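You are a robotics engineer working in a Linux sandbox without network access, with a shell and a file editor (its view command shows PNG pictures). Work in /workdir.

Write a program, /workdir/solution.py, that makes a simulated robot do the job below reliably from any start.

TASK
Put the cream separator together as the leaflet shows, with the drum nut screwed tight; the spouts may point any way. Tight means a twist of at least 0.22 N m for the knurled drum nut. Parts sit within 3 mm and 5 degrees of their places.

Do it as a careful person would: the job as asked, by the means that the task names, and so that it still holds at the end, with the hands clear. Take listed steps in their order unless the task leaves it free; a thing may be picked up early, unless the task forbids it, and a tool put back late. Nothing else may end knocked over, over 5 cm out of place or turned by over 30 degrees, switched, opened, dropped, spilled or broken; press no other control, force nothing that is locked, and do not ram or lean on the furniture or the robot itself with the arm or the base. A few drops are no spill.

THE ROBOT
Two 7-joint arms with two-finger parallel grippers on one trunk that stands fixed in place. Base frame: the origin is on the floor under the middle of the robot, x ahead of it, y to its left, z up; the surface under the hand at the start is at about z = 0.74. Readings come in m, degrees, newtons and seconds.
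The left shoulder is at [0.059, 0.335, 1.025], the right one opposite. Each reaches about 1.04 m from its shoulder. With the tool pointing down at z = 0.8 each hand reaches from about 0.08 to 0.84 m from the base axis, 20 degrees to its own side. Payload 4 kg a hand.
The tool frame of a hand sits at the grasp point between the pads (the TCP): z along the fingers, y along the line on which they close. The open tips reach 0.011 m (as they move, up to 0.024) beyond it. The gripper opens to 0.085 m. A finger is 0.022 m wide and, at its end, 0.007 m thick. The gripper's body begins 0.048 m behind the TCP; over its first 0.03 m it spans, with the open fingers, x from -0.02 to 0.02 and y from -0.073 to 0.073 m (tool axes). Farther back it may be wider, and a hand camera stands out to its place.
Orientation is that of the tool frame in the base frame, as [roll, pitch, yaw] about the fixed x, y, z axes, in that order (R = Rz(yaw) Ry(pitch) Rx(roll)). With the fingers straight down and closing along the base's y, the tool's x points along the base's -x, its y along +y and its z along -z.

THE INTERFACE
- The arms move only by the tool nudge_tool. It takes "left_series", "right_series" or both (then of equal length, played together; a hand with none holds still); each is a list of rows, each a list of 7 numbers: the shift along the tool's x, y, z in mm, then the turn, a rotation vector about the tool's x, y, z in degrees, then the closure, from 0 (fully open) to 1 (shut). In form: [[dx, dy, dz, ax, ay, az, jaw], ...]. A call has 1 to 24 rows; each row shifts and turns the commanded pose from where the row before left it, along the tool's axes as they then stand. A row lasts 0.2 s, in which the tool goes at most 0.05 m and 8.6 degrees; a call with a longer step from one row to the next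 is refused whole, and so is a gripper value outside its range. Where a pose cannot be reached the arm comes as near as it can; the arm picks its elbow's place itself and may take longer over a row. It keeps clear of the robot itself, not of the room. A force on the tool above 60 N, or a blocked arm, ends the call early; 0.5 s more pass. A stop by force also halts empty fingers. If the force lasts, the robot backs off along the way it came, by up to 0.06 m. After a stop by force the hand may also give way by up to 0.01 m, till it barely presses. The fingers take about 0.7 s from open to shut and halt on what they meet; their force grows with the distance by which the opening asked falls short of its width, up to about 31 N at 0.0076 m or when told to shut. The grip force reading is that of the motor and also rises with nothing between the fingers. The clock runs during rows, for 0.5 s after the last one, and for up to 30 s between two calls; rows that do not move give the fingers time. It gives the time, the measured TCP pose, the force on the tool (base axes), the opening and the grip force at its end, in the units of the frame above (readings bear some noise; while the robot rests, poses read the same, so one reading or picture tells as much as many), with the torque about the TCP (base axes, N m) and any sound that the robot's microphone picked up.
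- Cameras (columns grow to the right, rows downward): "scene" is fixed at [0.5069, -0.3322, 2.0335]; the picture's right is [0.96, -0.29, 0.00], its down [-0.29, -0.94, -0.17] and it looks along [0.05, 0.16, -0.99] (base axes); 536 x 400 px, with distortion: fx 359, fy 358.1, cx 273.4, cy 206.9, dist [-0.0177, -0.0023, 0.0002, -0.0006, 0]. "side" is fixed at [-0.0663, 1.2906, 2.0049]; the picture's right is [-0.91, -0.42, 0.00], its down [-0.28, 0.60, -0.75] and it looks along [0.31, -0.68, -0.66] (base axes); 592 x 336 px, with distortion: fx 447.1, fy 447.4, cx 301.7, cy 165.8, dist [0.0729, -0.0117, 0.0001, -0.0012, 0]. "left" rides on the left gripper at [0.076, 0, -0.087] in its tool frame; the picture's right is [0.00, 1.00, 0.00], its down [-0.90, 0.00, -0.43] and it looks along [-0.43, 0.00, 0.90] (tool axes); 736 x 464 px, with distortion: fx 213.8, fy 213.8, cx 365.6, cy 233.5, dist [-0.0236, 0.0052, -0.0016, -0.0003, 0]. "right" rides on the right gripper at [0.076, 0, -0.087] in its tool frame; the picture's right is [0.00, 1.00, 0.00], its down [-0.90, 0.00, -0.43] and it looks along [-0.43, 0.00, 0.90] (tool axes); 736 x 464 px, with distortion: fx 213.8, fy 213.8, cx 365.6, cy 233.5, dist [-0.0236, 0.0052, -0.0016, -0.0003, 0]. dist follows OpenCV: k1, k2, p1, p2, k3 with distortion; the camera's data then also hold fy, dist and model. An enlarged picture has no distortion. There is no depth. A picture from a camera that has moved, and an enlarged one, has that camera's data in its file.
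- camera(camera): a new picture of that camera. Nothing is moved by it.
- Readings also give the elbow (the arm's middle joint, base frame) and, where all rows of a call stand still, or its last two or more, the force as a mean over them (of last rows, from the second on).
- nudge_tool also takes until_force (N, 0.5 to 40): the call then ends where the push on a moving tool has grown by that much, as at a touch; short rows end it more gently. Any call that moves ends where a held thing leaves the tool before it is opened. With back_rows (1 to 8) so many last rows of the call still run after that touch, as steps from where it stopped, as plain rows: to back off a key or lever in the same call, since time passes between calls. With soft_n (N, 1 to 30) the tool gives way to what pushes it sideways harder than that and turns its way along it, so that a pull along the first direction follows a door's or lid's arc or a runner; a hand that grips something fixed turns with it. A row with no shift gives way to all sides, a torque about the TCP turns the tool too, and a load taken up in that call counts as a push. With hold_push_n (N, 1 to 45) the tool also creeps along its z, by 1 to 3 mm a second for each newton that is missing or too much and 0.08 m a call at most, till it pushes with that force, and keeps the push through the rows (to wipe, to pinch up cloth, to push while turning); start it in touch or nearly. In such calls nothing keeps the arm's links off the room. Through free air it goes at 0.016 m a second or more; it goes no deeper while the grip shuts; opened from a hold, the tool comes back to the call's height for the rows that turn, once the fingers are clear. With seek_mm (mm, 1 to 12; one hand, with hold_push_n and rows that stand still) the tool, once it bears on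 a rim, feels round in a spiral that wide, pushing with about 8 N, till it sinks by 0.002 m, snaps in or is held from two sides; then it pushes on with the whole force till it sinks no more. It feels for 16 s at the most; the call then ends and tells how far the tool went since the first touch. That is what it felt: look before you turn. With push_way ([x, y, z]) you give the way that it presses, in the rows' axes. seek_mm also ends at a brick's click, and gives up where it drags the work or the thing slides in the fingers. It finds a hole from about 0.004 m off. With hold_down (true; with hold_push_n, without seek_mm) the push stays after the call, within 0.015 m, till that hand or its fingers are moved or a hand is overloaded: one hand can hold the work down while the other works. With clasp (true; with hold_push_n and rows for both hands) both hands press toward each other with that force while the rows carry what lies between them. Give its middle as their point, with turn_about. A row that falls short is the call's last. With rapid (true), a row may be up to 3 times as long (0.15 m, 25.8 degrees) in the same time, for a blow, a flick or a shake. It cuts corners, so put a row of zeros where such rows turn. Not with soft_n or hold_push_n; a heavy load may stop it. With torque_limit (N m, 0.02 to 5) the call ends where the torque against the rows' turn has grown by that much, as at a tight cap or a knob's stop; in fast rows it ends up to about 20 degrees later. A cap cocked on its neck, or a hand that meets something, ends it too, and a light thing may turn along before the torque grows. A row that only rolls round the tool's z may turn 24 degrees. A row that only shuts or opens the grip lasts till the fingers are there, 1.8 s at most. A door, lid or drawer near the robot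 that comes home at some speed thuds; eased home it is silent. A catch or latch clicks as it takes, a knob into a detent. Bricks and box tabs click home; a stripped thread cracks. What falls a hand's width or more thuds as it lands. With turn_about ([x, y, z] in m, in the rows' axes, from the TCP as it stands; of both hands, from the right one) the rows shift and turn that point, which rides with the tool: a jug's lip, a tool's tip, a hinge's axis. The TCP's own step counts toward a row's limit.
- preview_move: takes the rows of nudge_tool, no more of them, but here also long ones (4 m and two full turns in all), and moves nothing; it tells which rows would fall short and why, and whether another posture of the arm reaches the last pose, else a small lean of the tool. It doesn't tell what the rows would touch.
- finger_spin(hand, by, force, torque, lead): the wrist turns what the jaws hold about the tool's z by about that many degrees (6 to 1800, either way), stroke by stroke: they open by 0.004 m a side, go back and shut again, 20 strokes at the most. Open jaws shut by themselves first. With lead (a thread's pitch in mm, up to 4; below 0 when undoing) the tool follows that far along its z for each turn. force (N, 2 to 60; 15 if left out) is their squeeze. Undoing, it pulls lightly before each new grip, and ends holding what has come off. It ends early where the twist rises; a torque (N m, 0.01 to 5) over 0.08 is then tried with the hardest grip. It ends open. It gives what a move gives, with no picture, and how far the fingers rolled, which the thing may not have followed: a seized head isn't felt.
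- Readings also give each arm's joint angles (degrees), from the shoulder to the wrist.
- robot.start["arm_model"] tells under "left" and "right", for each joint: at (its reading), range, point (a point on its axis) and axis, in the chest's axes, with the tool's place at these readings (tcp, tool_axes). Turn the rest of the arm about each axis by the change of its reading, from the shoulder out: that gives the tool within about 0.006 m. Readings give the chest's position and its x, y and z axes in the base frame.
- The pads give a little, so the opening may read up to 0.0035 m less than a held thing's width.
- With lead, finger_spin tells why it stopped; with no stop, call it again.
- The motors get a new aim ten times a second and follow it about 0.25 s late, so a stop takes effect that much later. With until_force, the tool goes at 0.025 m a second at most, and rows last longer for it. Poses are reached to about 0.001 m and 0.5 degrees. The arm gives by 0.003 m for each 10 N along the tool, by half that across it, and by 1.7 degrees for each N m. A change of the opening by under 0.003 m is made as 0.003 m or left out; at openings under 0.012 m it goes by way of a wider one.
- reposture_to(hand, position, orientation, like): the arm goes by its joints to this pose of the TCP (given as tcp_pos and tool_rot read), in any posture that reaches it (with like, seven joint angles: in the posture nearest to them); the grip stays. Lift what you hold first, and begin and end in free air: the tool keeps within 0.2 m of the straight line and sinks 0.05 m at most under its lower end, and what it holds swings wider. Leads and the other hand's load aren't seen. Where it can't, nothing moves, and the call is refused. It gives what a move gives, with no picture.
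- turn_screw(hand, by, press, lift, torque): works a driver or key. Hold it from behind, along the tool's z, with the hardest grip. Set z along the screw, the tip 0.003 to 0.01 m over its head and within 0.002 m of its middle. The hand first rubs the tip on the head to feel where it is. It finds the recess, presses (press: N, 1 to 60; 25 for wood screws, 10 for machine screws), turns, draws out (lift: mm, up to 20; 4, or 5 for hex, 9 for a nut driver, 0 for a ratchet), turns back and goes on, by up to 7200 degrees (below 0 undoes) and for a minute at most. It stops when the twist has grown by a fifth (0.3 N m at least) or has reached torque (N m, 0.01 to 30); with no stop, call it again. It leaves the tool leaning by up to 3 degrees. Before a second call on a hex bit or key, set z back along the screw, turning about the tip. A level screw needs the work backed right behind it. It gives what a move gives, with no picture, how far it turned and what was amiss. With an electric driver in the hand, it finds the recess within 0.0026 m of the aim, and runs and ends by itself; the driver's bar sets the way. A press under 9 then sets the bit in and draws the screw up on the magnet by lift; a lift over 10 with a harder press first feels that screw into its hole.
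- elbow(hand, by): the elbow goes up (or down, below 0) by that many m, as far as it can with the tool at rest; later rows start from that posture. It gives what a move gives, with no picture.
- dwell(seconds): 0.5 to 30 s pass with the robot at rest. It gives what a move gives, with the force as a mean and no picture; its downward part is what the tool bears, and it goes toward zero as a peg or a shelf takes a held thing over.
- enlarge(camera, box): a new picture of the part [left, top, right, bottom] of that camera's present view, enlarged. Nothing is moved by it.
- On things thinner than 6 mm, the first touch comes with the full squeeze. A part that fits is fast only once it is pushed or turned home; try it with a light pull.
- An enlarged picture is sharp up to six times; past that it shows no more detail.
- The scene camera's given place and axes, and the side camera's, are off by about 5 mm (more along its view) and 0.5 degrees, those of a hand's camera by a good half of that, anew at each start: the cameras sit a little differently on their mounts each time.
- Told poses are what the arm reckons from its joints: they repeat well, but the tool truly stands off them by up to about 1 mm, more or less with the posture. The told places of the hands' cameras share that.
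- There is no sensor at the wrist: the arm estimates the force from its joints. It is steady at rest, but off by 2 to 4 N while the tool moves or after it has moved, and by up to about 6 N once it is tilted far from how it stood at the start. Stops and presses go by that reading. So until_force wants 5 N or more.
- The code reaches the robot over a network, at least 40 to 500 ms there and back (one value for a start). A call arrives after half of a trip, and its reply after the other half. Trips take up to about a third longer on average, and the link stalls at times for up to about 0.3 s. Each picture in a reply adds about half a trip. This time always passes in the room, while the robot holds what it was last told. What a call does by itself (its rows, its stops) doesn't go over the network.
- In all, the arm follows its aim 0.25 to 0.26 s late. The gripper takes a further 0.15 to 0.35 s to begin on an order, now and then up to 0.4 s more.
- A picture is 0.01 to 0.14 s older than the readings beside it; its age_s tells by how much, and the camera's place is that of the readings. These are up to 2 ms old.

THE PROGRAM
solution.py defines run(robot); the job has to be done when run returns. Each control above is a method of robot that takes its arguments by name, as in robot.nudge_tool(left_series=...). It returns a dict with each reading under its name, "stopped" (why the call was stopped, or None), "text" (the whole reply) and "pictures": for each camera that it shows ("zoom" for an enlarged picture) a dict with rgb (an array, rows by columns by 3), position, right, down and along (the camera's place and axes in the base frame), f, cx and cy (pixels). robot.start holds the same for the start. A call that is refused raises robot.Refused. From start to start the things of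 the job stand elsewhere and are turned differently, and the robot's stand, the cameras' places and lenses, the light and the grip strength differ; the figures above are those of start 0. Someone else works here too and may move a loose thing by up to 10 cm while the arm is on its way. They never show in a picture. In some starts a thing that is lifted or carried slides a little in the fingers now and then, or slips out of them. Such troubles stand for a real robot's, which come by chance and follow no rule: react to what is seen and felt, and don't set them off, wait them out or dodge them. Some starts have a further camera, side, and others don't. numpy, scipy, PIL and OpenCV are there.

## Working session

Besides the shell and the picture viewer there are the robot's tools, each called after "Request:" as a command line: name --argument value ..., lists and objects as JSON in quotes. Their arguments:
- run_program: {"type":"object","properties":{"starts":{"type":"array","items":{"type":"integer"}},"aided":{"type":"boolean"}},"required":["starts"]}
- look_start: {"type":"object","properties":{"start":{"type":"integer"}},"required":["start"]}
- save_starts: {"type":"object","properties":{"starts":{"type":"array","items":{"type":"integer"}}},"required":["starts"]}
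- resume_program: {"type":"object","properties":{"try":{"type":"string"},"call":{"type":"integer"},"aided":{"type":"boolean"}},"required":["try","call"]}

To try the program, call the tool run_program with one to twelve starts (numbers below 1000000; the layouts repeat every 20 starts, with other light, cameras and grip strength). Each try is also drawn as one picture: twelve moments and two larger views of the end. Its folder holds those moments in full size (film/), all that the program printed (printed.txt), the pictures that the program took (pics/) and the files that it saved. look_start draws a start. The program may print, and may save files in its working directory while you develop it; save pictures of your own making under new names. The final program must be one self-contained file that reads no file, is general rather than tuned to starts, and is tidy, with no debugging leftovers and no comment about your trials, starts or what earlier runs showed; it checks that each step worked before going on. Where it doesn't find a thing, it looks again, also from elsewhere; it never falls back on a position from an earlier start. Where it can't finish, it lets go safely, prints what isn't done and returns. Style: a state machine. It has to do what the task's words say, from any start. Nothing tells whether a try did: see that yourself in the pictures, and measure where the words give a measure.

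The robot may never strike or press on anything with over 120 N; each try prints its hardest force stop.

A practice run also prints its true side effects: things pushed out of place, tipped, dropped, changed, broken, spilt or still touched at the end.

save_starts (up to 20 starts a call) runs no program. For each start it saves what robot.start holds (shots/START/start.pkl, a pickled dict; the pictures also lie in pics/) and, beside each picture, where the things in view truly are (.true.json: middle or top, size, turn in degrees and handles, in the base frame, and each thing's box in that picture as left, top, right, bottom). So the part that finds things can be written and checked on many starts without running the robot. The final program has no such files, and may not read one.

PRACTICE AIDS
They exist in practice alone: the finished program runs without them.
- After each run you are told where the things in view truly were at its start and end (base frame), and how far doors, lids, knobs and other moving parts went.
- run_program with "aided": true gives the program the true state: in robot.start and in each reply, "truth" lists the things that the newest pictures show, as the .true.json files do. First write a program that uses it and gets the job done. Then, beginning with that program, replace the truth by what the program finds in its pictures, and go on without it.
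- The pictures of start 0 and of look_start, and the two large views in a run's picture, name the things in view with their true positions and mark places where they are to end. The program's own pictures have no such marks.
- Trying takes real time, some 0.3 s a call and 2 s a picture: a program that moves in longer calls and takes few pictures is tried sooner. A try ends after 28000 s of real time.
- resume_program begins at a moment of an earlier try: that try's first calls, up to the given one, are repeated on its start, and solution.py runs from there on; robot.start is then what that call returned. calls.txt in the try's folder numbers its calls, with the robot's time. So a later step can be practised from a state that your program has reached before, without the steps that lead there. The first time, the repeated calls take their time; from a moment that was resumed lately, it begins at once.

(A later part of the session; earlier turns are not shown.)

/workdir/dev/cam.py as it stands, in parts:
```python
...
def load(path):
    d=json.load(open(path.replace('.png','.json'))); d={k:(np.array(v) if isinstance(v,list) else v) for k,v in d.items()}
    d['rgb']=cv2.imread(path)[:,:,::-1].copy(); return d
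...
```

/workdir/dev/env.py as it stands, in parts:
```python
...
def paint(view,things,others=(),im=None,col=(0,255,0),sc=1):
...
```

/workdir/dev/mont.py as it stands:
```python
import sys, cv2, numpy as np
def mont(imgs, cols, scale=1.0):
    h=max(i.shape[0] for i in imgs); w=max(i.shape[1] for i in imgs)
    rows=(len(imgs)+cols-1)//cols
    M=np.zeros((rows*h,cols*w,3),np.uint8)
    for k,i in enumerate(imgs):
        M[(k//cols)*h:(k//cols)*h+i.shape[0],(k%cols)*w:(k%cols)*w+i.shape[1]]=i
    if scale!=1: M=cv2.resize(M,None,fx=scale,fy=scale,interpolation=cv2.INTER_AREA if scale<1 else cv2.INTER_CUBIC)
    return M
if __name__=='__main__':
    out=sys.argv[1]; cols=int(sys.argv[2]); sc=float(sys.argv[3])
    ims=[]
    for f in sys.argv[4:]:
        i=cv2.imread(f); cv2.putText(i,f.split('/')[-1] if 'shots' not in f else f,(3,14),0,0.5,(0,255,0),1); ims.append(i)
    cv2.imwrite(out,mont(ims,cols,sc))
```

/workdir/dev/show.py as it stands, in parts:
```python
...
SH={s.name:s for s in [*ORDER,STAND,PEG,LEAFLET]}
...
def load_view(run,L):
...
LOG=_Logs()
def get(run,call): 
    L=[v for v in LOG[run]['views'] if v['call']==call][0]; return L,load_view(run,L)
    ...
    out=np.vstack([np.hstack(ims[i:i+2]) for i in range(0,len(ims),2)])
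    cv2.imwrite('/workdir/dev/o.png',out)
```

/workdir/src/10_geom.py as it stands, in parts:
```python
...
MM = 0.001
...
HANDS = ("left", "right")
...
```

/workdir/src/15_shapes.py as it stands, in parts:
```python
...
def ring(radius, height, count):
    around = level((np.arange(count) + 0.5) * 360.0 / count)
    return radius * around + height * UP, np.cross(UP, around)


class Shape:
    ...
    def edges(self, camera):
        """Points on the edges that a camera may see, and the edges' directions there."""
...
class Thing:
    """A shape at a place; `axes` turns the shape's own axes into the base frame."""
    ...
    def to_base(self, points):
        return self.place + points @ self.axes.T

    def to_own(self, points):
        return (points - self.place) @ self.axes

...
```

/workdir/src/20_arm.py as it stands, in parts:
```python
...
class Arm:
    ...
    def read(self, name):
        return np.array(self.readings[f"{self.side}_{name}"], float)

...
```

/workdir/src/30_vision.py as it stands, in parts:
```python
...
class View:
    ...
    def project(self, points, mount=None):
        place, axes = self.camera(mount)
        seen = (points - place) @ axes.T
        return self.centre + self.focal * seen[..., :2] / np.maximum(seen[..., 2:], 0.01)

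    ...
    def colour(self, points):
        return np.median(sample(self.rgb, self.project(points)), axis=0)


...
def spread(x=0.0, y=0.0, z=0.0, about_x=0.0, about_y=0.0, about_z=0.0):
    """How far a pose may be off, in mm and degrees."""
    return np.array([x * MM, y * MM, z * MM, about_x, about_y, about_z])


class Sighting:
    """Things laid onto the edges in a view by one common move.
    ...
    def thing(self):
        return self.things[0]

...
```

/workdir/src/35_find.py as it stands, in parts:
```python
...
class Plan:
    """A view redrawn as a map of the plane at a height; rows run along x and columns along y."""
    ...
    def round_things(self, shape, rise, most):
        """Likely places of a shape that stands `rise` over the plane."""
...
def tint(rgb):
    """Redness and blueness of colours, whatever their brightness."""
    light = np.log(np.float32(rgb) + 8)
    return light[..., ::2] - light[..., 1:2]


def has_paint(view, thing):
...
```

```bash
cd /workdir && ls runs | tail -25; cat dev/env.py; for r in 020_start53 020_start57; do echo == $r; grep -n "" runs/$r/out.txt | sed -n '/== TAKE/,$p' | cut -c1-220 | head -60; done
```

```text
013_start10
014_start10
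015_start10
016_start10
017_start10
018_start10
019_start40
019_start41
019_start42
019_start43
019_start44
019_start45
019_start46
019_start47
019_start48
019_start49
020_start51
020_start52
020_start53
020_start54
020_start55
020_start56
020_start57
020_start58
020_start59
import sys,pickle,glob,time,os
sys.path.insert(0,'/workdir/dev')
from mont import mont
for f in sorted(glob.glob('/workdir/src/[0-8]*.py')): exec(compile(open(f).read(),f,'exec'))
np.set_printoptions(precision=4,suppress=True,linewidth=200)
class FakeArm:
    def __init__(s,side,mount=None): s.side=side; s.mount=np.zeros(6) if mount is None else mount
def paint(view,things,others=(),im=None,col=(0,255,0),sc=1):
    if im is None: im=cv2.resize(view.rgb[:,:,::-1],None,fx=sc,fy=sc,interpolation=cv2.INTER_CUBIC).copy()
    things=[t for t in things if len(t.shape.circles)]
    if things:
        s,e=view.edges(things,others)
        if len(s):
            for u in view.project(s): cv2.circle(im,(int(((u[0]+.5)*sc-.5)*16),int(((u[1]+.5)*sc-.5)*16)),12,col,-1,cv2.LINE_AA,4)
    return im
== 020_start53
18:  44.2 #23 == TAKE 1 drum base at [358.45  54.61 740.  ] right cost 0.17 lean 0 take 30 put 25
19:  72.7 #24     . nudge_tool r n=14  p=[357.2  55.9 868.3] f=[-0.8 -1.2 -0.6] tq=[ 0.14 -0.03  0.18] w=40.5 j=[ 38  37 -22  92  16  54 -36]  
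20:  72.7 #25    see drum base 1 sup 0.90 n 113 [2.1  1.02 0.58 0.   0.   0.  ]
21:  76.4 #26     . nudge_tool r n=6 {'until_force': 8.0} p=[360.2  55.2 811.1] f=[ 0.2 -1.   1.4] tq=[0.17 0.16 0.23] w=40.5 j=[ 40  42 -19  96  18  46 -38]  
22:  76.4 #27    see drum base 1 sup 0.91 n 102 [-0.37 -0.1   0.4   0.    0.    0.  ]
23:  78.3 #28     . nudge_tool r n=1  p=[360.1  55.2 811.1] f=[ 0.2 -1.5  1.9] tq=[0.23 0.15 0.23] w=15.9 j=[ 40  42 -19  96  18  46 -38]  
24:  78.3 #28 == CARRY 1 
25:  79.7 #29     . nudge_tool r n=4  p=[360.   54.7 823.2] f=[ 0.7 -2.2 -2.4] tq=[0.33 0.12 0.06] w=15.9 j=[ 40  41 -20  95  18  47 -37]  
26:  83.6 #30     . nudge_tool r n=16  p=[ 534.2 -102.   936.4] f=[-1.4  0.9 -1.1] tq=[-0.07 -0.23  0.08] w=15.9 j=[ 14  36 -21  79  13  67 -11]  
27:  83.6 #30 == FIT 1 
28:  83.6 #31    see drum base 1 sup 0.96 n 69 [ 0.56  0.43 -0.89  0.03 -0.23  0.05]
29:  83.6 #31    see motor base 1 sup 0.96 n 116 [-0.09 -0.52 -0.61  0.    0.    0.  ]
30:  85.8 #32     . nudge_tool r n=4 {'until_force': 8.0} p=[ 534.9 -102.9  913.4] f=[-1.1  1.2 -0.6] tq=[-0.2  -0.06  0.17] w=15.9 j=[ 14  38 -20  81  14  64 -12]  
31:  85.8 #33    see drum base 1 sup 0.94 n 67 [-0.35 -0.76  0.17  0.06  0.14  0.01]
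32:  85.8 #33    see motor base 1 sup 0.96 n 111 [-0.25  0.22 -0.43  0.    0.    0.  ]
33:  88.7 #34     . nudge_tool r n=11 {'until_force': 8.0} p=[ 534.6 -103.2  904.4] f=[-0.3  0.5  0.5] tq=[-0.03 -0.01  0.2 ] w=15.9 j=[ 14  38 -20  82  14  62 -11] stopped in row 10 (right hand): the force on the tool c
34:  90.0 #35     . nudge_tool r n=3  p=[ 534.6 -103.   907.9] f=[-0.1  1.  -2.3] tq=[-0.23  0.02  0.17] w=15.9 j=[ 12  38 -24  81  16  63   2]  
35:  91.9 #36     . nudge_tool r n=8 {'until_force': 8.0} p=[ 534.7 -103.2  905.1] f=[ 0.   1.3 -1.3] tq=[-0.22  0.1   0.09] w=15.9 j=[ 12  39 -24  82  16  63   2] stopped in row 6 (right hand): the force on the tool cha
36:  93.2 #37     . nudge_tool r n=3  p=[ 534.5 -103.   907.7] f=[ 0.3  0.  -2.6] tq=[-0.01  0.05  0.09] w=15.9 j=[ 10  39 -28  81  19  64  15]  
37:  95.0 #38     . nudge_tool r n=8 {'until_force': 8.0} p=[ 534.6 -103.   906.3] f=[ 0.5 -0.4 -2. ] tq=[0.04 0.22 0.04] w=15.9 j=[ 10  39 -27  81  19  64  15] stopped in row 6 (right hand): the force on the tool change
38:  96.3 #39     . nudge_tool r n=3  p=[ 535.4 -102.7  909.2] f=[-0.1  0.8 -2.6] tq=[-0.24 -0.02  0.11] w=15.9 j=[  8  40 -31  81  22  65  28]  
39:  98.2 #40     . nudge_tool r n=8 {'until_force': 8.0} p=[ 534.5 -102.8  906.7] f=[ 0.3  0.5 -2.2] tq=[-0.22  0.05  0.04] w=15.9 j=[  8  40 -31  81  22  64  28] stopped in row 6 (right hand): the force on the tool cha
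40: 100.6 #41     . nudge_tool r n=9  p=[ 534.5 -103.3  909.5] f=[-1.8  0.7 -2.1] tq=[-0.24 -0.22  0.04] w=15.9 j=[ 17  37 -15  81  10  63 -24]  
41: 102.8 #42     . nudge_tool r n=9 {'until_force': 8.0} p=[ 533.9 -103.1  906. ] f=[-0.9  0.3 -1.4] tq=[-0.01 -0.18  0.02] w=15.9 j=[ 17  37 -15  82  10  62 -24] stopped in row 8 (right hand): the force on the tool cha
42: 104.1 #43     . nudge_tool r n=3  p=[ 534.6 -102.7  908.4] f=[-0.5 -0.1 -1.8] tq=[0.03 0.13 0.12] w=15.9 j=[ 19  37 -11  81   8  62 -36]  
43: 106.0 #44     . nudge_tool r n=8 {'until_force': 8.0} p=[ 534.4 -103.2  906.2] f=[-0.5 -0.1  0.4] tq=[ 0.1  -0.01 -0.05] w=15.9 j=[ 19  37 -11  82   8  61 -36] stopped in row 6 (right hand): the force on the tool cha
44: 107.2 #45     . nudge_tool r n=3  p=[ 533.9 -103.6  909.2] f=[-0.3 -1.6 -1.6] tq=[ 0.18 -0.05  0.07] w=15.9 j=[ 22  36  -7  82   5  63 -49]  
45: 108.9 #46     . nudge_tool r n=8 {'until_force': 8.0} p=[ 534.3 -102.6  907.6] f=[ 0.1 -1.3  0.3] tq=[0.26 0.01 0.17] w=15.9 j=[ 22  36  -7  82   5  62 -49] stopped in row 5 (right hand): the force on the tool change
46: 110.0 #47     . nudge_tool r n=2  p=[ 533.7 -103.5  910.1] f=[-0.4  0.1 -1. ] tq=[-0.1   0.03  0.21] w=15.9 j=[ 20  36  -9  82   6  62 -43]  
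47: 112.0 #48     . nudge_tool r n=9 {'until_force': 8.0} p=[ 534.4 -102.7  907.7] f=[ 0.  -0.4  0.8] tq=[0.1  0.05 0.08] w=15.9 j=[ 20  36  -9  82   6  62 -43] stopped in row 6 (right hand): the force on the tool change
48: 113.2 #49     . nudge_tool r n=3  p=[ 534.7 -103.3  910.3] f=[ 0.5 -0.4 -0.9] tq=[-0.02  0.09  0.05] w=15.9 j=[ 18  37 -12  81   9  63 -30]  
49: 115.3 #50     . nudge_tool r n=9 {'until_force': 8.0} p=[ 534.2 -103.4  907.5] f=[ 0.7 -0.8 -0.6] tq=[0.07 0.1  0.08] w=15.9 j=[ 18  37 -12  82   8  62 -30] stopped in row 7 (right hand): the force on the tool change
50: 116.5 #51     . nudge_tool r n=3  p=[ 534.5 -103.8  909.6] f=[-1.  -0.8 -1.6] tq=[ 0.   -0.13  0.1 ] w=15.9 j=[ 16  37 -16  82  11  63 -17]  
51: 118.7 #52     . nudge_tool r n=9 {'until_force': 8.0} p=[ 534.5 -103.2  905.7] f=[-0.3 -1.4 -0.3] tq=[ 0.14 -0.2   0.18] w=15.9 j=[ 16  37 -16  82  11  62 -16] stopped in row 7 (right hand): the force on the tool cha
52: 120.0 #53     . nudge_tool r n=3  p=[ 534.7 -103.2  908.5] f=[ 0.5 -0.6 -2.8] tq=[0.03 0.18 0.26] w=15.9 j=[ 14  38 -20  81  14  64  -3]  
53: 121.8 #54     . nudge_tool r n=8 {'until_force': 8.0} p=[ 534.4 -103.1  905.6] f=[ 0.2 -0.9 -1. ] tq=[0.08 0.11 0.25] w=15.9 j=[ 14  38 -20  82  14  62  -3] stopped in row 6 (right hand): the force on the tool change
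54: 123.0 #55     . nudge_tool r n=3  p=[ 535.4 -102.5  908.2] f=[ 0.   0.3 -1.3] tq=[-0.17 -0.03  0.17] w=15.9 j=[ 12  38 -23  81  16  63  10]  
55: 124.8 #56     . nudge_tool r n=8 {'until_force': 8.0} p=[ 534.3 -103.   906.9] f=[ 0.   0.4 -0.3] tq=[-0.14  0.09  0.15] w=15.9 j=[ 12  38 -23  82  16  63  10] stopped in row 6 (right hand): the force on the tool cha
56: 126.1 #57     . nudge_tool r n=3  p=[ 534.5 -103.7  910. ] f=[-0.8  0.6 -1.6] tq=[-0.24  0.06  0.18] w=15.9 j=[ 10  39 -27  81  18  64  23]  
57: 127.9 #58     . nudge_tool r n=9 {'until_force': 8.0} p=[ 534.7 -102.3  907.5] f=[-0.6 -0.4 -0.8] tq=[ 0.12 -0.02  0.13] w=15.9 j=[ 10  39 -27  81  19  64  24] stopped in row 6 (right hand): the force on the tool cha
58: 127.9 #58 TROUBLE the drum base sticks 0.0071 m over its seat
== 020_start57
18:  43.7 #23 == TAKE 1 drum base at [316.9  -48.97 740.  ] right cost 0.20 lean 0 take 25 put 20
19:  71.7 #24     . nudge_tool r n=13  p=[315.3 -49.3 869.5] f=[-0.5  0.8 -0.2] tq=[-0.13  0.02 -0.02] w=40.1 j=[ 25  27 -31 113  19  45 -42]  
20:  71.7 #25    see drum base 1 sup 0.98 n 125 [1.04 0.22 0.71 0.   0.   0.  ]
21:  75.2 #26     . nudge_tool r n=5 {'until_force': 8.0} p=[317.  -48.1 809.2] f=[-0.9  0.5  3. ] tq=[-0.15 -0.04  0.08] w=40.1 j=[ 29  34 -25 116  25  35 -46]  
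22:  75.2 #27    see drum base 1 sup 0.97 n 110 [ 0.22 -0.35  0.5   0.    0.    0.  ]
23:  76.9 #28     . nudge_tool r n=1  p=[317.2 -48.  809.6] f=[0.5 0.4 3. ] tq=[-0.18  0.02  0.05] w=15.6 j=[ 28  34 -27 116  26  35 -48]  
24:  76.9 #28 == CARRY 1 
25:  78.3 #29     . nudge_tool r n=4  p=[317.7 -47.7 821.9] f=[-1.   1.3 -0.1] tq=[-0.23 -0.15 -0.08] w=15.6 j=[ 28  33 -28 116  25  37 -47]  
26:  81.9 #30     . nudge_tool r n=15  p=[ 479.5 -198.6  935.7] f=[ 0.2  0.2 -0.6] tq=[-0.02  0.1   0.01] w=15.6 j=[ -4  28 -31  97  16  60 -12]  
27:  81.9 #30 == FIT 1 
28:  81.9 #31    see drum base 1 sup 0.97 n 71 [-0.43  0.15 -0.67 -0.   -0.02 -0.08]
29:  81.9 #31    see motor base 1 sup 0.93 n 114 [ 0.17 -0.57  0.07  0.    0.    0.  ]
30:  84.0 #32     . nudge_tool r n=4 {'until_force': 8.0} p=[ 480.  -199.8  911.7] f=[-0.3  0.2 -0.8] tq=[-0.05  0.01  0.  ] w=15.6 j=[ -4  29 -30  99  17  56 -13]  
31:  84.0 #33    see drum base 1 sup 0.99 n 70 [ 0.29 -0.37  0.02  0.1  -0.07  0.02]
32:  84.0 #33    see motor base 1 sup 0.94 n 113 [-0.17  0.27  0.01  0.    0.    0.  ]
33:  86.7 #34     . nudge_tool r n=10 {'until_force': 8.0} p=[ 480.  -200.   904.6] f=[-0.3  0.5 -0.1] tq=[-0.15  0.06  0.11] w=15.6 j=[ -3  30 -30 100  18  55 -13] stopped in row 9 (right hand): the force on the tool ch
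34:  87.9 #35     . nudge_tool r n=3  p=[ 479.7 -200.3  907.6] f=[-1.1  2.8 -0.7] tq=[-0.41 -0.07  0.1 ] w=15.6 j=[ -6  30 -34  99  20  56   0]  
35:  89.9 #36     . nudge_tool r n=8 {'until_force': 8.0} p=[ 480.1 -199.9  903.2] f=[-1.   2.7 -1. ] tq=[-0.46 -0.13  0.03] w=15.6 j=[ -5  31 -33 100  20  56   0] stopped in row 7 (right hand): the force on the tool cha
36:  91.1 #37     . nudge_tool r n=3  p=[ 480.2 -200.2  905.7] f=[ 1.5  0.4 -0.2] tq=[-0.03  0.37 -0.02] w=15.6 j=[ -8  32 -37  99  22  57  13]  
37:  92.9 #38     . nudge_tool r n=7 {'until_force': 8.0} p=[ 480.2 -199.6  903.1] f=[0.5 1.2 0.9] tq=[-0.18  0.11 -0.01] w=15.6 j=[ -8  32 -37 100  22  56  12] stopped in row 6 (right hand): the force on the tool change
38:  94.1 #39     . nudge_tool r n=3  p=[ 479.4 -199.2  906.1] f=[-1.7  0.2 -1.4] tq=[-0.27 -0.21  0.04] w=15.6 j=[-10  32 -41  99  24  57  25]  
39:  95.8 #40     . nudge_tool r n=8 {'until_force': 8.0} p=[ 479.8 -199.7  904.6] f=[-0.5 -0.9  3.7] tq=[0.09 0.14 0.01] w=15.6 j=[-10  32 -40  99  25  57  25] stopped in row 6 (right hand): the force on the tool change
40:  98.2 #41     . nudge_tool r n=9  p=[ 479.5 -199.9  907.7] f=[-0.7 -0.1 -0.4] tq=[-0.04  0.04 -0.03] w=15.6 j=[  1  28 -24 100  14  55 -25]  
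41:  99.8 #42     . nudge_tool r n=8 {'until_force': 8.0} p=[ 479.7 -200.   907.7] f=[ 0.1  0.7 -0.6] tq=[-0.17  0.16 -0.03] w=15.6 j=[  1  28 -24 100  14  55 -25] stopped in row 5 (right hand): the force on the tool cha
42: 101.0 #43     . nudge_tool r n=3  p=[ 480.  -199.5  910.9] f=[ 0.3 -0.9 -1.5] tq=[ 0.03  0.13 -0.02] w=15.6 j=[  4  28 -20  99  11  55 -38]  
43: 102.9 #44     . nudge_tool r n=10 {'until_force': 8.0} p=[ 479.8 -199.8  907.8] f=[ 0.5  0.2 -0.8] tq=[-0.16  0.17  0.05] w=15.6 j=[  4  28 -20  99  11  55 -38] stopped in row 6 (right hand): the force on the tool ch
44: 104.1 #45     . nudge_tool r n=3  p=[ 480.  -200.1  910.9] f=[ 0.3 -0.9 -2. ] tq=[ 0.1   0.1  -0.03] w=15.6 j=[  6  27 -16  99   9  55 -50]  
45: 105.8 #46     . nudge_tool r n=10 {'until_force': 8.0} p=[ 479.5 -199.3  908.5] f=[-0.4  1.4 -2.1] tq=[-0.24 -0.03 -0.02] w=15.3 j=[  6  27 -16  99   9  55 -50] stopped in row 5 (right hand): the force on the tool ch
46: 106.8 #47     . nudge_tool r n=2  p=[ 479.5 -199.3  911. ] f=[0.9 2.5 0.2] tq=[-0.43  0.22  0.09] w=15.3 j=[  5  27 -17  99  10  55 -44]  
47: 108.6 #48     . nudge_tool r n=10 {'until_force': 8.0} p=[ 479.8 -199.9  908.6] f=[1.1 1.1 2.1] tq=[-0.17  0.18  0.04] w=15.3 j=[  5  28 -17  99  10  55 -43] stopped in row 6 (right hand): the force on the tool chang
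48: 109.8 #49     . nudge_tool r n=3  p=[ 479.5 -200.3  911.8] f=[ 0.4 -0.7 -0.9] tq=[ 0.03  0.13 -0.06] w=15.3 j=[  3  28 -21  99  12  55 -30]  
49: 111.6 #50     . nudge_tool r n=10 {'until_force': 8.0} p=[ 481.  -199.4  908.9] f=[-0.3  0.4  1.7] tq=[-0.11 -0.01  0.03] w=15.3 j=[  3  28 -21  99  12  55 -31] stopped in row 6 (right hand): the force on the tool ch
50: 112.8 #51     . nudge_tool r n=3  p=[ 480.2 -199.6  911.5] f=[ 2.2  1.1 -0.1] tq=[-0.2   0.32  0.01] w=15.3 j=[  0  28 -24  99  13  56 -17]  
51: 114.6 #52     . nudge_tool r n=10 {'until_force': 8.0} p=[ 480.  -199.4  909. ] f=[3.4 1.5 1.8] tq=[-0.2   0.46  0.05] w=15.3 j=[  1  28 -24  99  14  55 -17] stopped in row 6 (right hand): the force on the tool chang
52: 115.8 #53     . nudge_tool r n=3  p=[ 479.5 -199.6  912.2] f=[ 2.8  1.1 -0.2] tq=[-0.26  0.44 -0.03] w=15.3 j=[ -2  29 -28  99  16  56  -4]  
53: 117.7 #54     . nudge_tool r n=11 {'until_force': 8.0} p=[ 480.5 -199.5  908.2] f=[1.3 1.1 1.7] tq=[-0.2   0.02  0.03] w=15.3 j=[ -2  29 -28  99  16  55  -4] stopped in row 6 (right hand): the force on the tool chang
54: 118.9 #55     . nudge_tool r n=3  p=[ 479.5 -199.6  910.7] f=[-0.9 -0.2 -3.1] tq=[-0.09 -0.18  0.12] w=15.3 j=[ -4  30 -31  99  18  57   9]  
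55: 121.2 #56     . nudge_tool r n=10 {'until_force': 8.0} p=[ 480.4 -199.6  903.1] f=[-0.6  0.  -1.3] tq=[-0.06 -0.17 -0.01] w=15.3 j=[ -4  30 -31  99  19  56   9] stopped in row 8 (right hand): the force on the tool ch
56: 122.5 #57     . nudge_tool r n=3  p=[ 479.8 -199.6  907.6] f=[-1.1 -0.5  1.8] tq=[ 0.06 -0.15 -0.12] w=15.3 j=[ -7  31 -35  99  21  56  22]  
57: 124.1 #58     . nudge_tool r n=8 {'until_force': 8.0} p=[ 479.8 -199.6  907.5] f=[-0.2 -0.6 -0.1] tq=[ 0.08 -0.16 -0.08] w=15.3 j=[ -7  31 -35  99  21  56  22] stopped in row 5 (right hand): the force on the tool cha
58: 124.1 #58 TROUBLE the drum base sticks 0.0085 m over its seat
```

```bash
cd /workdir && tail -22 runs/019_start41/out.txt | cut -c1-220; cat dev/t11.py
```

```text
 117.2 #54    see drum base 1 sup 0.98 n 115 [ 0.83  0.21 -0.11 -0.06  0.44  0.  ]
 117.2 #54 check drum base: [ 0.47  0.16 -0.11] tilt 0.2 support 0.98
 117.2 #54 == CHOOSE 2 
 117.2 #54 == TAKE 2 distributor at [ 395.62 -217.38  740.  ] left cost 1.61 lean 0 take -50 put -50
 121.5 #55     . nudge_tool r n=15  p=[ 332.5 -500.8 1130.5] f=[ 0.8  2.2 -0.9] tq=[-0.38  0.24  0.09] w=25.9 j=[-21   1  12  90   0  89   3]  
 127.6 #56     . nudge_tool l n=21  p=[ 397.4 -217.3  833.6] f=[ 1.1 -0.1 -0.2] tq=[-0.03  0.06  0.04] w=43.7 j=[ 52  58 -16  54  14  70 -16]  
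 127.6 #57    see distributor 1 sup 0.83 n 96 [ 0.45 -0.08  0.74  0.    0.    0.  ]
 131.3 #58     . nudge_tool l n=5 {'until_force': 8.0} p=[ 394.6 -217.1  786. ] f=[ 0.   0.6 -0.3] tq=[-0.08 -0.05  0.06] w=43.7 j=[ 52  60 -15  57  14  64 -16]  
 131.3 #59    see distributor 1 sup 0.90 n 98 [-0.22  0.02  0.78  0.    0.    0.  ]
 132.3 #60     . nudge_tool l n=1  p=[ 396.5 -217.6  786.6] f=[-0.5  0.4  0.2] tq=[-0.21 -0.06  0.03] w=43.7 j=[ 52  61 -15  57  14  64 -16]  
 134.2 #61     . nudge_tool l n=1  p=[ 396.6 -217.4  786.6] f=[-0.1  0.7  0.4] tq=[-0.13 -0.02  0.04] w=23.7 j=[ 52  60 -15  57  14  64 -16]  
 134.2 #61 == CARRY 2 
 135.6 #62     . nudge_tool l n=4  p=[ 397.  -217.7  798.4] f=[-0.2  0.8 -1.3] tq=[-0.08 -0.06 -0.03] w=23.7 j=[ 52  60 -15  57  14  65 -16]  
 139.4 #63     . nudge_tool l n=16  p=[528.4 -50.9 984.7] f=[ 0.6  0.1 -1.5] tq=[-0.1   0.03 -0.03] w=23.7 j=[ 32  45 -17  52  11  84   5]  
 139.4 #63 == FIT 2 
 139.4 #64    see distributor 1 sup 0.94 n 60 [ 0.05 -0.05 -0.88  0.16  0.06  0.01]
 139.4 #64    see drum base 2 sup 0.84 n 158 [ 1.21  1.37 -0.19  0.    0.    0.  ]
 141.2 #65     . nudge_tool l n=4 {'until_force': 8.0} p=[530.8 -49.7 973.7] f=[ 1.4  0.7 -0.7] tq=[-0.09  0.23  0.13] w=23.7 j=[ 32  45 -16  53  12  83   5]  
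 141.2 #66    see distributor 1 sup 0.92 n 59 [-0.44  0.2   0.01  0.06 -0.    0.  ]
 141.2 #66    see drum base 2 sup 0.85 n 151 [-0.33 -0.16 -0.29  0.    0.    0.  ]
 144.0 #67     . nudge_tool l n=14 {'until_force': 8.0} p=[531.7 -50.6 939.1] f=[ 1.   1.3 -1.1] tq=[-0.26  0.11  0.06] w=23.7 j=[ 32  47 -16  57  12  78   4] stopped in row 4 (left hand): the force on the tool changed b
 144.0 #67 TROUBLE the distributor sticks 0.0519 m over its seat
"""offline plan of all the steps from the first CHOOSE snapshot of runs"""
exec(open('/workdir/dev/show.py').read())
def note(*a): pass
class R: Refused=KeyError
def job(d):
    r=R(); r.start=dict(d['start']); r.start['pictures']={h:None for h in HANDS}
    j=Job(r)
    for a in j.arms:
        p,ax=j.rest_pose(a); j.readings[a.side+'_tcp_pos']=p; j.readings[a.side+'_tool_rot']=Rotation.from_matrix(ax).as_euler('xyz',degrees=True); j.readings[a.side+'_grip_width']=0.085
    j.stack,j.loose,j.fixed=([unpack(p) for p in d[k]] for k in('stack','loose','fixed')); j.walls=d['walls']
    pegs=[t for t in j.fixed if t.shape is PEG]; j.fixed=[t for t in j.fixed if t not in pegs]+drying_board(pegs); return j
def desc(j):
    m=j.move; take=holding(j.part,m.load)[1]
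    return '%s:%s%.1f L%d %d>%d%s'%(j.part.shape.name.split()[-1][:4],m.arm.side[0],m.cost,round(np.degrees(np.arcsin(take[2,0]))),wrap(tool_heading(take)),wrap(tool_heading(m.put)),' lay(%d,%d)'%tuple(m.spot.middle[:2]*1000) if m.spot else '')
if __file__.endswith('t11.py'):
  for run in sys.argv[1:]:
    d=[s for n,s in LOG[run]['snaps'] if n=='CHOOSE'][0]; j=job(d); out=[]
    tap=[t for t in j.loose if t.shape is TAP]
    while len(j.stack)<len(STEPS):
        shape=ORDER[len(j.stack)]; t=time.time()
        try: st=j.choose()
        except Trouble as e: st=None
        if st is State.TAKE:
            if shape is TAP or j.move.cost>2.6 : out.append(desc(j))
            j.loose.remove(j.part)
            if j.move.spot: j.loose.append(j.move.spot); continue
            ax=j.move.put@j.move.load.axes
        else:
            out.append(('MISSING ' if st else 'INFEASIBLE ')+shape.name); ax=np.eye(3)
            if not st: j.loose.remove([t for t in j.loose if t.shape is shape][0])
        j.stack.append(Thing(shape,j.seat(),swing(ax[:,2],UP)@ax))
    print(run[5:],'motor',np.round(j.stack[0].place[:2]*1000),'tap',[(np.round(t.middle[:2]*1000),round(heading_of(-t.axes[:,2]))) for t in tap],' | '.join(out),'%.1fs'%(time.time()-t))
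```

```bash
cd /workdir && grep -h "stopped in row" runs/020_start57/out.txt runs/019_start41/out.txt | sed 's/.*stopped in row/stopped in row/' | head -20; for r in runs/019_* runs/020_*; do echo -n "$r: "; sed -n '/== FIT 1/,/== CHECK 1/p' $r/out.txt | grep until_force | sed 's/.*p=\[\([^]]*\)\].*/\1/' | awk '{printf "%s ", $3}'; echo; done
```

```text
stopped in row 9 (right hand): the force on the tool changed by as much as was asked; the commanded pose now lies on the row's line, as far along as the tool got 
stopped in row 7 (right hand): the force on the tool changed by as much as was asked; the commanded pose now lies on the row's line, as far along as the tool got 
stopped in row 6 (right hand): the force on the tool changed by as much as was asked; the commanded pose now lies on the row's line, as far along as the tool got 
stopped in row 6 (right hand): the force on the tool changed by as much as was asked; the commanded pose now lies on the row's line, as far along as the tool got 
stopped in row 5 (right hand): the force on the tool changed by as much as was asked; the commanded pose now lies on the row's line, as far along as the tool got 
stopped in row 6 (right hand): the force on the tool changed by as much as was asked; the commanded pose now lies on the row's line, as far along as the tool got 
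stopped in row 5 (right hand): the force on the tool changed by as much as was asked; the commanded pose now lies on the row's line, as far along as the tool got 
stopped in row 6 (right hand): the force on the tool changed by as much as was asked; the commanded pose now lies on the row's line, as far along as the tool got 
stopped in row 6 (right hand): the force on the tool changed by as much as was asked; the commanded pose now lies on the row's line, as far along as the tool got 
stopped in row 6 (right hand): the force on the tool changed by as much as was asked; the commanded pose now lies on the row's line, as far along as the tool got 
stopped in row 6 (right hand): the force on the tool changed by as much as was asked; the commanded pose now lies on the row's line, as far along as the tool got 
stopped in row 8 (right hand): the force on the tool changed by as much as was asked; the commanded pose now lies on the row's line, as far along as the tool got 
stopped in row 5 (right hand): the force on the tool changed by as much as was asked; the commanded pose now lies on the row's line, as far along as the tool got 
stopped in row 9 (right hand): the force on the tool changed by as much as was asked; the commanded pose now lies on the row's line, as far along as the tool got 
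stopped in row 6 (right hand): the force on the tool changed by as much as was asked; the commanded pose now lies on the row's line, as far along as the tool got 
stopped in row 7 (right hand): the force on the tool changed by as much as was asked; the commanded pose now lies on the row's line, as far along as the tool got 
stopped in row 7 (right hand): the force on the tool changed by as much as was asked; the commanded pose now lies on the row's line, as far along as the tool got 
stopped in row 6 (right hand): the force on the tool changed by as much as was asked; the commanded pose now lies on the row's line, as far along as the tool got 
stopped in row 7 (right hand): the force on the tool changed by as much as was asked; the commanded pose now lies on the row's line, as far along as the tool got 
stopped in row 7 (right hand): the force on the tool changed by as much as was asked; the commanded pose now lies on the row's line, as far along as the tool got 
runs/019_start40: 912.9 905.2 905.8 905.6 904.8 904. 903.3 905.1 904.3 899.3 
runs/019_start41: 912.2 904.9 905.1 904.8 903.9 905.5 905. 905.8 905.4 900.6 
runs/019_start42: 912.6 903.6 903.3 904.8 905.1 905.1 905.5 905.1 905.4 905.3 904.5 898.9 
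runs/019_start43: 912.5 903.7 904. 905.2 905.5 905.2 905.7 905.5 905.7 905.5 904.4 899.3 
runs/019_start44: 912.3 902.6 903.3 904.7 904.9 904. 905. 904.9 904.9 904.7 903.5 898.4 
runs/019_start45: 912.9 903.3 905.1 905.8 905.8 904.3 905.2 905.6 905.5 904.8 899.3 
runs/019_start46: 913.4 905.6 905.9 905.3 903.8 905. 903.3 904.1 899.6 
runs/019_start47: 912. 903.5 903.3 904.6 905.3 904.8 905. 906. 905.3 905.2 904.3 899.1 
runs/019_start48: 912.3 904.1 899.2 
runs/019_start49: 912.2 904.3 899.3 
runs/020_start51: 912.1 905.4 905.4 904.7 903.5 904.9 903.9 903.3 899.1 
runs/020_start52: 912.2 903.9 898.5 
runs/020_start53: 913.4 904.4 905.1 906.3 906.7 906. 906.2 907.6 907.7 907.5 905.7 905.6 906.9 907.5 
runs/020_start54: 911.5 903.4 905. 905.5 905.5 903.6 905.3 905.5 905.4 904.6 899. 
runs/020_start55: 911.9 905. 904.1 898.8 
runs/020_start56: 913.4 904.2 905.5 906.1 906.1 904.3 905.8 905.8 906.1 905.1 899.6 
runs/020_start57: 911.7 904.6 903.2 903.1 904.6 907.7 907.8 908.5 908.6 908.9 909. 908.2 903.1 907.5 
runs/020_start58: 911.6 902.6 903. 904.3 904.7 904.1 904.9 904.9 904.8 904.5 903.4 898.6 
runs/020_start59: 911. 903.1 898.3 
```

```bash
cd /workdir && ls runs/020_start53 runs/020_start53/pics | head -40; grep -A1 mounts runs/020_start53/out.txt runs/020_start59/out.txt | cut -c1-900; cat dev/t4.py; ls shots/13 shots/19; python3 - <<'E'
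import json
for s,n in ((13,'nut'),(19,'float')):
    import glob
    f=glob.glob(f'/workdir/shots/{s}/**/*scene*.true.json',recursive=True)[0]
    d=json.load(open(f)); 
    for t in (d if isinstance(d,list) else d.get('things',d)):
        if n in str(t.get('name')): print(t)
E
```

```text
runs/020_start53:
calls.txt
film
film.png
log.pkl
out.txt
pics
printed.txt
solution.py

runs/020_start53/pics:
000_left.json
000_left.png
000_right.json
000_right.png
000_scene.json
000_scene.png
000_side.json
000_side.png
006_zoom.json
006_zoom.png
008_zoom.json
008_zoom.png
011_zoom.json
011_zoom.png
013_zoom.json
013_zoom.png
017_zoom.json
017_zoom.png
019_zoom.json
019_zoom.png
022_zoom.json
022_zoom.png
024_zoom.json
024_zoom.png
026_zoom.json
026_zoom.png
029_zoom.json
029_zoom.png
032_zoom.json
runs/020_start53/out.txt:  44.2 #23 mounts [array([ 0.22, -2.41,  1.8 , -0.09,  0.06,  0.17]), array([ 1.82,  4.64,  0.28, -0.28, -0.14,  0.11])] walls (np.float64(0.9446539781654902), np.float64(-0.6315980731158982)) cpu 24.4
runs/020_start53/out.txt-  44.2 #23 motor base [ 535 -102  740]; cream spout [ 643 -269  740]; skim spout [ 389 -439  740]; float chamber [ 531 -462  740]; cone disc [436 158 763]; cone disc [356 252 763]; parting cone [524 151 763]; cone disc [348 164 763]; cone disc [444 245 763]; cone disc [451 333 763]; cone disc [363 340 763]; bowl [ 729 -482  740]; drum hood [ 357 -139  740]; cone disc [538 326 763]; cone disc [531 238 763]; drum base [358  55 740]; distributor [377 -38 740]; float [747 -41 740]; tap [ 830 -260  753]; stand [588  50 740]; leaflet [751 254 740]
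--
runs/020_start59/out.txt:  45.8 #23 mounts [array([4.46, 1.56, 1.12, 0.02, 0.29, 0.14]), array([-0.35,  1.76, -0.8 ,  0.13, -0.12, -0.09])] walls (np.float64(0.9266562813049313), np.float64(-0.6446469869173669)) cpu 23.9
runs/020_start59/out.txt-  45.8 #23 motor base [ 527 -166  740]; cream spout [ 769 -177  740]; skim spout [ 353 -483  740]; float chamber [ 554 -514  740]; parting cone [548 161 763]; cone disc [372 161 763]; cone disc [372 249 763]; cone disc [460 161 763]; cone disc [460 249 763]; bowl [ 800 -431  740]; cone disc [460 337 763]; cone disc [372 337 763]; drum base [378  47 740]; drum hood [ 324 -244  740]; drum nut [ 465 -313  740]; cone disc [547 337 763]; cone disc [548 249 763]; distributor [328 -59 740]; tap [672  40 753]; stand [590  49 740]; leaflet [733 230 740]
exec(open('/workdir/dev/env.py').read())
SH=[MOTOR,DRUM_BASE,DISTRIBUTOR,DISC,PARTING_CONE,HOOD,NUT,SKIM_SPOUT,CREAM_SPOUT,CHAMBER,FLOAT,BOWL,STAND]
ims=[]; stats={}
for d in sys.argv[1:]:
    L=pickle.load(open(d+'/log.pkl','rb')); A={h:FakeArm(h) for h in HANDS}
    V=[View(e['pic'],A[e['h']]) for e in L]; PL=[Plan(v) for v in V]
    for a in A.values():
        px=np.vstack([p.rgb[(p.open>0)&(p.point(np.indices(p.open.shape).transpose(1,2,0))[...,0]>0.3)][::5] for p in PL if p.view.arm is a])
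        h,xe,ye=np.histogram2d(*tint(px).T,bins=50,range=[[0,1],[-1.2,-0.2]]); i,j=np.unravel_index(cv2.GaussianBlur(h,(0,0),1.5).argmax(),h.shape)
        a.wood=np.array([xe[i],ye[j]])+0.01
    t=time.time()
    S=[g for p in PL for s in SH for g in sight_round_things(p,s,[PEG_SHELF if s in(DISC,PARTING_CONE) else 0])]
    groups=[]
    for g in sorted(S,key=merit,reverse=True):
        for G in groups:
            dd=np.linalg.norm((G[0].thing.place-g.thing.place)[:2])
            if G[0].thing.shape is g.thing.shape and dd<0.015: G.append(g); break
        else: groups.append([g])
    groups.sort(key=lambda G:-sum(map(merit,G))); keep=[]
    for G in groups:
        if all(np.linalg.norm((G[0].thing.place-K[0].thing.place)[:2])>0.8*(G[0].thing.shape.radius+K[0].thing.shape.radius) for K in keep): keep.append(G)
    for a in A.values(): calibrate(a,keep)
    print(d,'%.1fs'%(time.time()-t),[(a.wood,a.mount*[1e3,1e3,1e3,1,1,1]) for a in A.values()])
    print('  ',' '.join('%s:%d/%.0f'%(G[0].thing.shape.name[-5:],len(G),sum(map(merit,G))) for G in keep),len(keep))
    truth=[t for e in L for t in (e['truth'] or [])] if L[0]['truth'] else []
    for G in keep:
        for g in G:
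            s=g.thing.shape; pts=g.thing.to_base(ring(s.paint[0]*MM,s.paint[1]*MM,24)[0])
            stats.setdefault(s.name,[]).append([*(tint(g.view.colour(pts))-g.view.arm.wood),g.support])
    t=time.time(); taps=[sight_tap(v) for v in V]; print('   tap',[None if g is None else (round(g.support,2),g.count,g.pivot[:2].round(3).tolist()) for g in taps],'%.1f'%(time.time()-t))
    lf=[sight_leaflet(V[i]) for i in (0,5)]; print('   leaflet',[(round(s,2),t.place[:2].round(3).tolist(),round(heading_of(t.axes[:,0]))) for s,t in lf])
    g=max([g for g in taps if g],key=lambda g:g.count,default=None)
    if g:
        im=paint(g.view,g.things,sc=2); u=(g.view.project(g.pivot)*2).astype(int); im=cv2.copyMakeBorder(im,150,150,150,150,0)[u[1]:u[1]+300,u[0]:u[0]+300]; ims.append(im)
for k,v in stats.items(): v=np.array(v); print('%-14s'%k,len(v),v.min(0).round(2),np.median(v,0).round(2),v.max(0).round(2))
cv2.imwrite('dev/m1.png',mont(ims,4))
shots/13:
pics
start.pkl

shots/19:
pics
start.pkl
{'name': 'float chamber', 'centre': [0.554, -0.512, 0.774], 'size': [0.128, 0.128, 0.068], 'yaw': -81.0, 'tilt': 0, 'foot_top_z': [0.74, 0.808], 'box': [108, 214, 157, 257]}
```

```bash
cd /workdir && cat > dev/t13.py <<'E'
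"""t13.py RUN shape x y : why a survey missed a thing"""
exec(open('/workdir/dev/show.py').read())
run,name=sys.argv[1:3]; shape=SH[name]
d=[s for n,s in LOG[run]['snaps'] if n=='CHOOSE'][0]
ims=[]
xy=np.array([float(a) for a in sys.argv[3:5]]) if len(sys.argv)>3 else None
for L in LOG[run]['views'][:10]:
    v=load_view(run,L); k=HANDS.index(L['side']); v.arm.wood=d['arms'][k][1]; p=Plan(v)
    for place in p.round_things(shape,0,6):
        seen=Sighting(v,[Thing(shape,place)],[],spread(1.5,1.5,2)); whole=len(shape.edges(seen.thing.to_own(p.eye))[0])
        if seen.support>0.55:
            t=seen.thing; pts=t.to_base(ring(shape.paint[0]*MM,shape.paint[1]*MM,24)[0])
            print(L['call'],L['side'],np.round(t.place*1000),'sup %.2f count %d/%d'%(seen.support,seen.count,whole),tint(v.colour(pts))-v.arm.wood,v.colour(pts),has_paint(v,t))
    if xy is not None:
        u=v.project(np.array([*xy,0.75])).astype(int)
        if 0<u[0]<v.rgb.shape[1] and 0<u[1]<v.rgb.shape[0]:
            im=cv2.resize(cv2.copyMakeBorder(v.rgb[:,:,::-1],75,75,75,75,0)[u[1]:u[1]+150,u[0]:u[0]+150],None,fx=2,fy=2); cv2.putText(im,str(L['call']),(5,20),0,0.7,(0,0,255),2); ims.append(im)
if ims: cv2.imwrite('dev/o.png',mont(ims,4))
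E
python3 dev/t13.py runs/020_start53 "drum nut"; echo; python3 dev/t13.py runs/020_start59 float; python3 - <<'E'
import json,glob
for s,n in ((13,'nut'),(19,'float')):
  for f in glob.glob(f'/workdir/shots/{s}/**/*.true.json',recursive=True):
    d=json.load(open(f)); 
    for t in (d if isinstance(d,list) else d.get('things',d)):
        if n in str(t.get('name')) and 'chamber' not in t['name']: print(f[-20:],t)
E
```

```text
4 left [590.  46. 739.] sup 0.97 count 59/61 [-0.0744  0.0331] [191.5 146.5  86. ] False
4 left [528. 145. 739.] sup 0.72 count 44/61 [-0.6153  0.3086] [45.  62.5 48.5] False
4 left [433. 153. 740.] sup 0.59 count 36/61 [-0.1714  0.2255] [179.5 152.  110. ] False
4 left [441. 246. 740.] sup 0.66 count 40/61 [-0.1383  0.2264] [184.  150.5 109. ] False
4 left [448. 339. 739.] sup 0.66 count 40/61 [-0.1519  0.2569] [182. 151. 113.] False
4 left [355. 346. 740.] sup 0.56 count 34/61 [-0.0827  0.2007] [170. 131.  92.] False
6 left [586.  47. 739.] sup 0.92 count 56/61 [-0.0632  0.0536] [197.  149.   89.5] False
8 left [345. 255. 739.] sup 0.57 count 35/61 [-0.0651  0.129 ] [209.  158.5 103.5] False
8 left [449. 344. 739.] sup 0.59 count 36/61 [-0.1787  0.1597] [195.  166.5 112.5] False
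10 left [592.  42. 740.] sup 0.98 count 60/61 [-0.0537  0.0192] [209.5 157.   91. ] False
10 left [532. 136. 739.] sup 0.66 count 40/61 [-0.6511  0.3945] [43.5 63.  54. ] False
10 left [347. 248. 739.] sup 0.57 count 35/61 [-0.065  0.16 ] [217.5 165.  111.5] False
13 right [ 315. -248.  740.] sup 1.00 count 61/61 [-0.4062  0.1864] [255. 254. 167.] False
15 right [ 737. -479.  740.] sup 0.70 count 43/61 [-0.2642  0.4613] [231.5 199.  174. ] False
17 right [597.  57. 739.] sup 0.79 count 48/61 [-0.2688  0.0973] [254.  219.5 131. ] False
17 right [ 738. -484.  740.] sup 0.57 count 35/61 [-0.3021  0.5269] [192.5 172.  161. ] False
19 right [ 315. -245.  739.] sup 1.00 count 61/61 [-0.41   -0.1262] [255.  255.  120.5] False
19 right [535. 173. 739.] sup 0.56 count 34/61 [-0.4982  0.9955] [ 62.5  69.  107.5] False
19 right [598.  57. 739.] sup 0.90 count 55/61 [-0.2846  0.0669] [255.  224.  129.5] False
19 right [441. 174. 740.] sup 0.75 count 46/61 [-0.2168  0.3709] [177.  144.5 114.5] False
19 right [349. 181. 739.] sup 0.59 count 36/61 [-0.3624  0.2766] [239.5 228.  164.5] False
19 right [358. 274. 740.] sup 0.56 count 34/61 [-0.3125  0.3554] [245.  221.5 173.5] False
21 right [ 309. -241.  740.] sup 1.00 count 61/61 [-0.41    0.2108] [255. 255. 172.] False
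23 right [ 312. -252.  740.] sup 1.00 count 61/61 [-0.4081  0.4857] [255.  254.5 228.5] False

4 left [471. 345. 740.] sup 0.57 count 42/102 [-0.1055  0.3425] [128.5 105.5  88. ] False
4 left [471. 168. 738.] sup 0.58 count 43/102 [-0.1131  0.3341] [121.5 100.5  83. ] False
4 left [378. 261. 738.] sup 0.56 count 42/102 [-0.1961  0.2953] [137.  124.   98.5] False
6 left [588.  58. 739.] sup 0.68 count 51/102 [-0.0206  0.0596] [163.5 123.   75.5] False
6 left [761.  66. 740.] sup 0.58 count 44/102 [-0.249   0.4606] [154.  147.5 140. ] False
6 left [559. 346. 740.] sup 0.56 count 28/102 [-0.1469  0.288 ] [119.5 102.5  80.5] False
8 left [287. 286. 740.] sup 0.75 count 58/102 [ 0.2176 -0.0198] [198. 116.  65.] False
10 left [275. 290. 740.] sup 0.84 count 64/102 [0.1271 0.0635] [209.  135.   83.5] False
13 right [ 558. -515.  741.] sup 0.76 count 54/102 [-0.2498  0.4183] [214.5 201.5 187. ] False
15 right [ 555. -520.  740.] sup 0.73 count 38/102 [-0.2554  0.4214] [199. 188. 175.] False
17 right [ 777. -181.  739.] sup 0.63 count 48/102 [ 0.1283 -0.237 ] [85. 52. 21.] False
17 right [590.  45. 740.] sup 0.66 count 50/102 [-0.0469  0.0505] [206.  156.5  98. ] False
17 right [553. 162. 740.] sup 0.64 count 27/102 [-0.7414  0.8983] [30.  50.5 80. ] False
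17 right [ 556. -533.  741.] sup 0.62 count 30/102 [-0.2547  0.4315] [224.5 212.  199.5] False
17 right [554. 251. 740.] sup 0.69 count 29/102 [-0.2471  0.2829] [131.5 123.   98.5] False
19 right [ 535. -172.  740.] sup 0.55 count 38/102 [-0.2054  0.4046] [148.  132.5 121. ] False
19 right [284. 283. 740.] sup 0.64 count 49/102 [0.1198 0.0535] [231.  147.5  92.5] False
19 right [334. -64. 740.] sup 0.62 count 48/102 [ 0.0372 -0.3779] [142.   98.   36.5] False
21 right [ 531. -156.  737.] sup 0.80 count 55/102 [-0.2208  0.4037] [197.  179.5 164. ] False
23 right [ 529. -133.  736.] sup 0.74 count 56/102 [-0.2107  0.3937] [166.5 150.  135.5] False
```

```bash
cd /workdir && python3 dev/t13.py runs/020_start53 "drum nut" 0.314 -0.247 >/dev/null; cp dev/o.png dev/o1.png; python3 dev/t13.py runs/020_start59 float 0.283 0.285 > /dev/null; python3 -c "
import cv2,numpy as np
a,b=cv2.imread('dev/o1.png'),cv2.imread('dev/o.png')
w=max(a.shape[1],b.shape[1]); f=lambda i:cv2.copyMakeBorder(i,0,0,0,w-i.shape[1],0)
cv2.imwrite('dev/o.png',np.vstack([f(a),f(b)]))"
```

```text
(no output)
```

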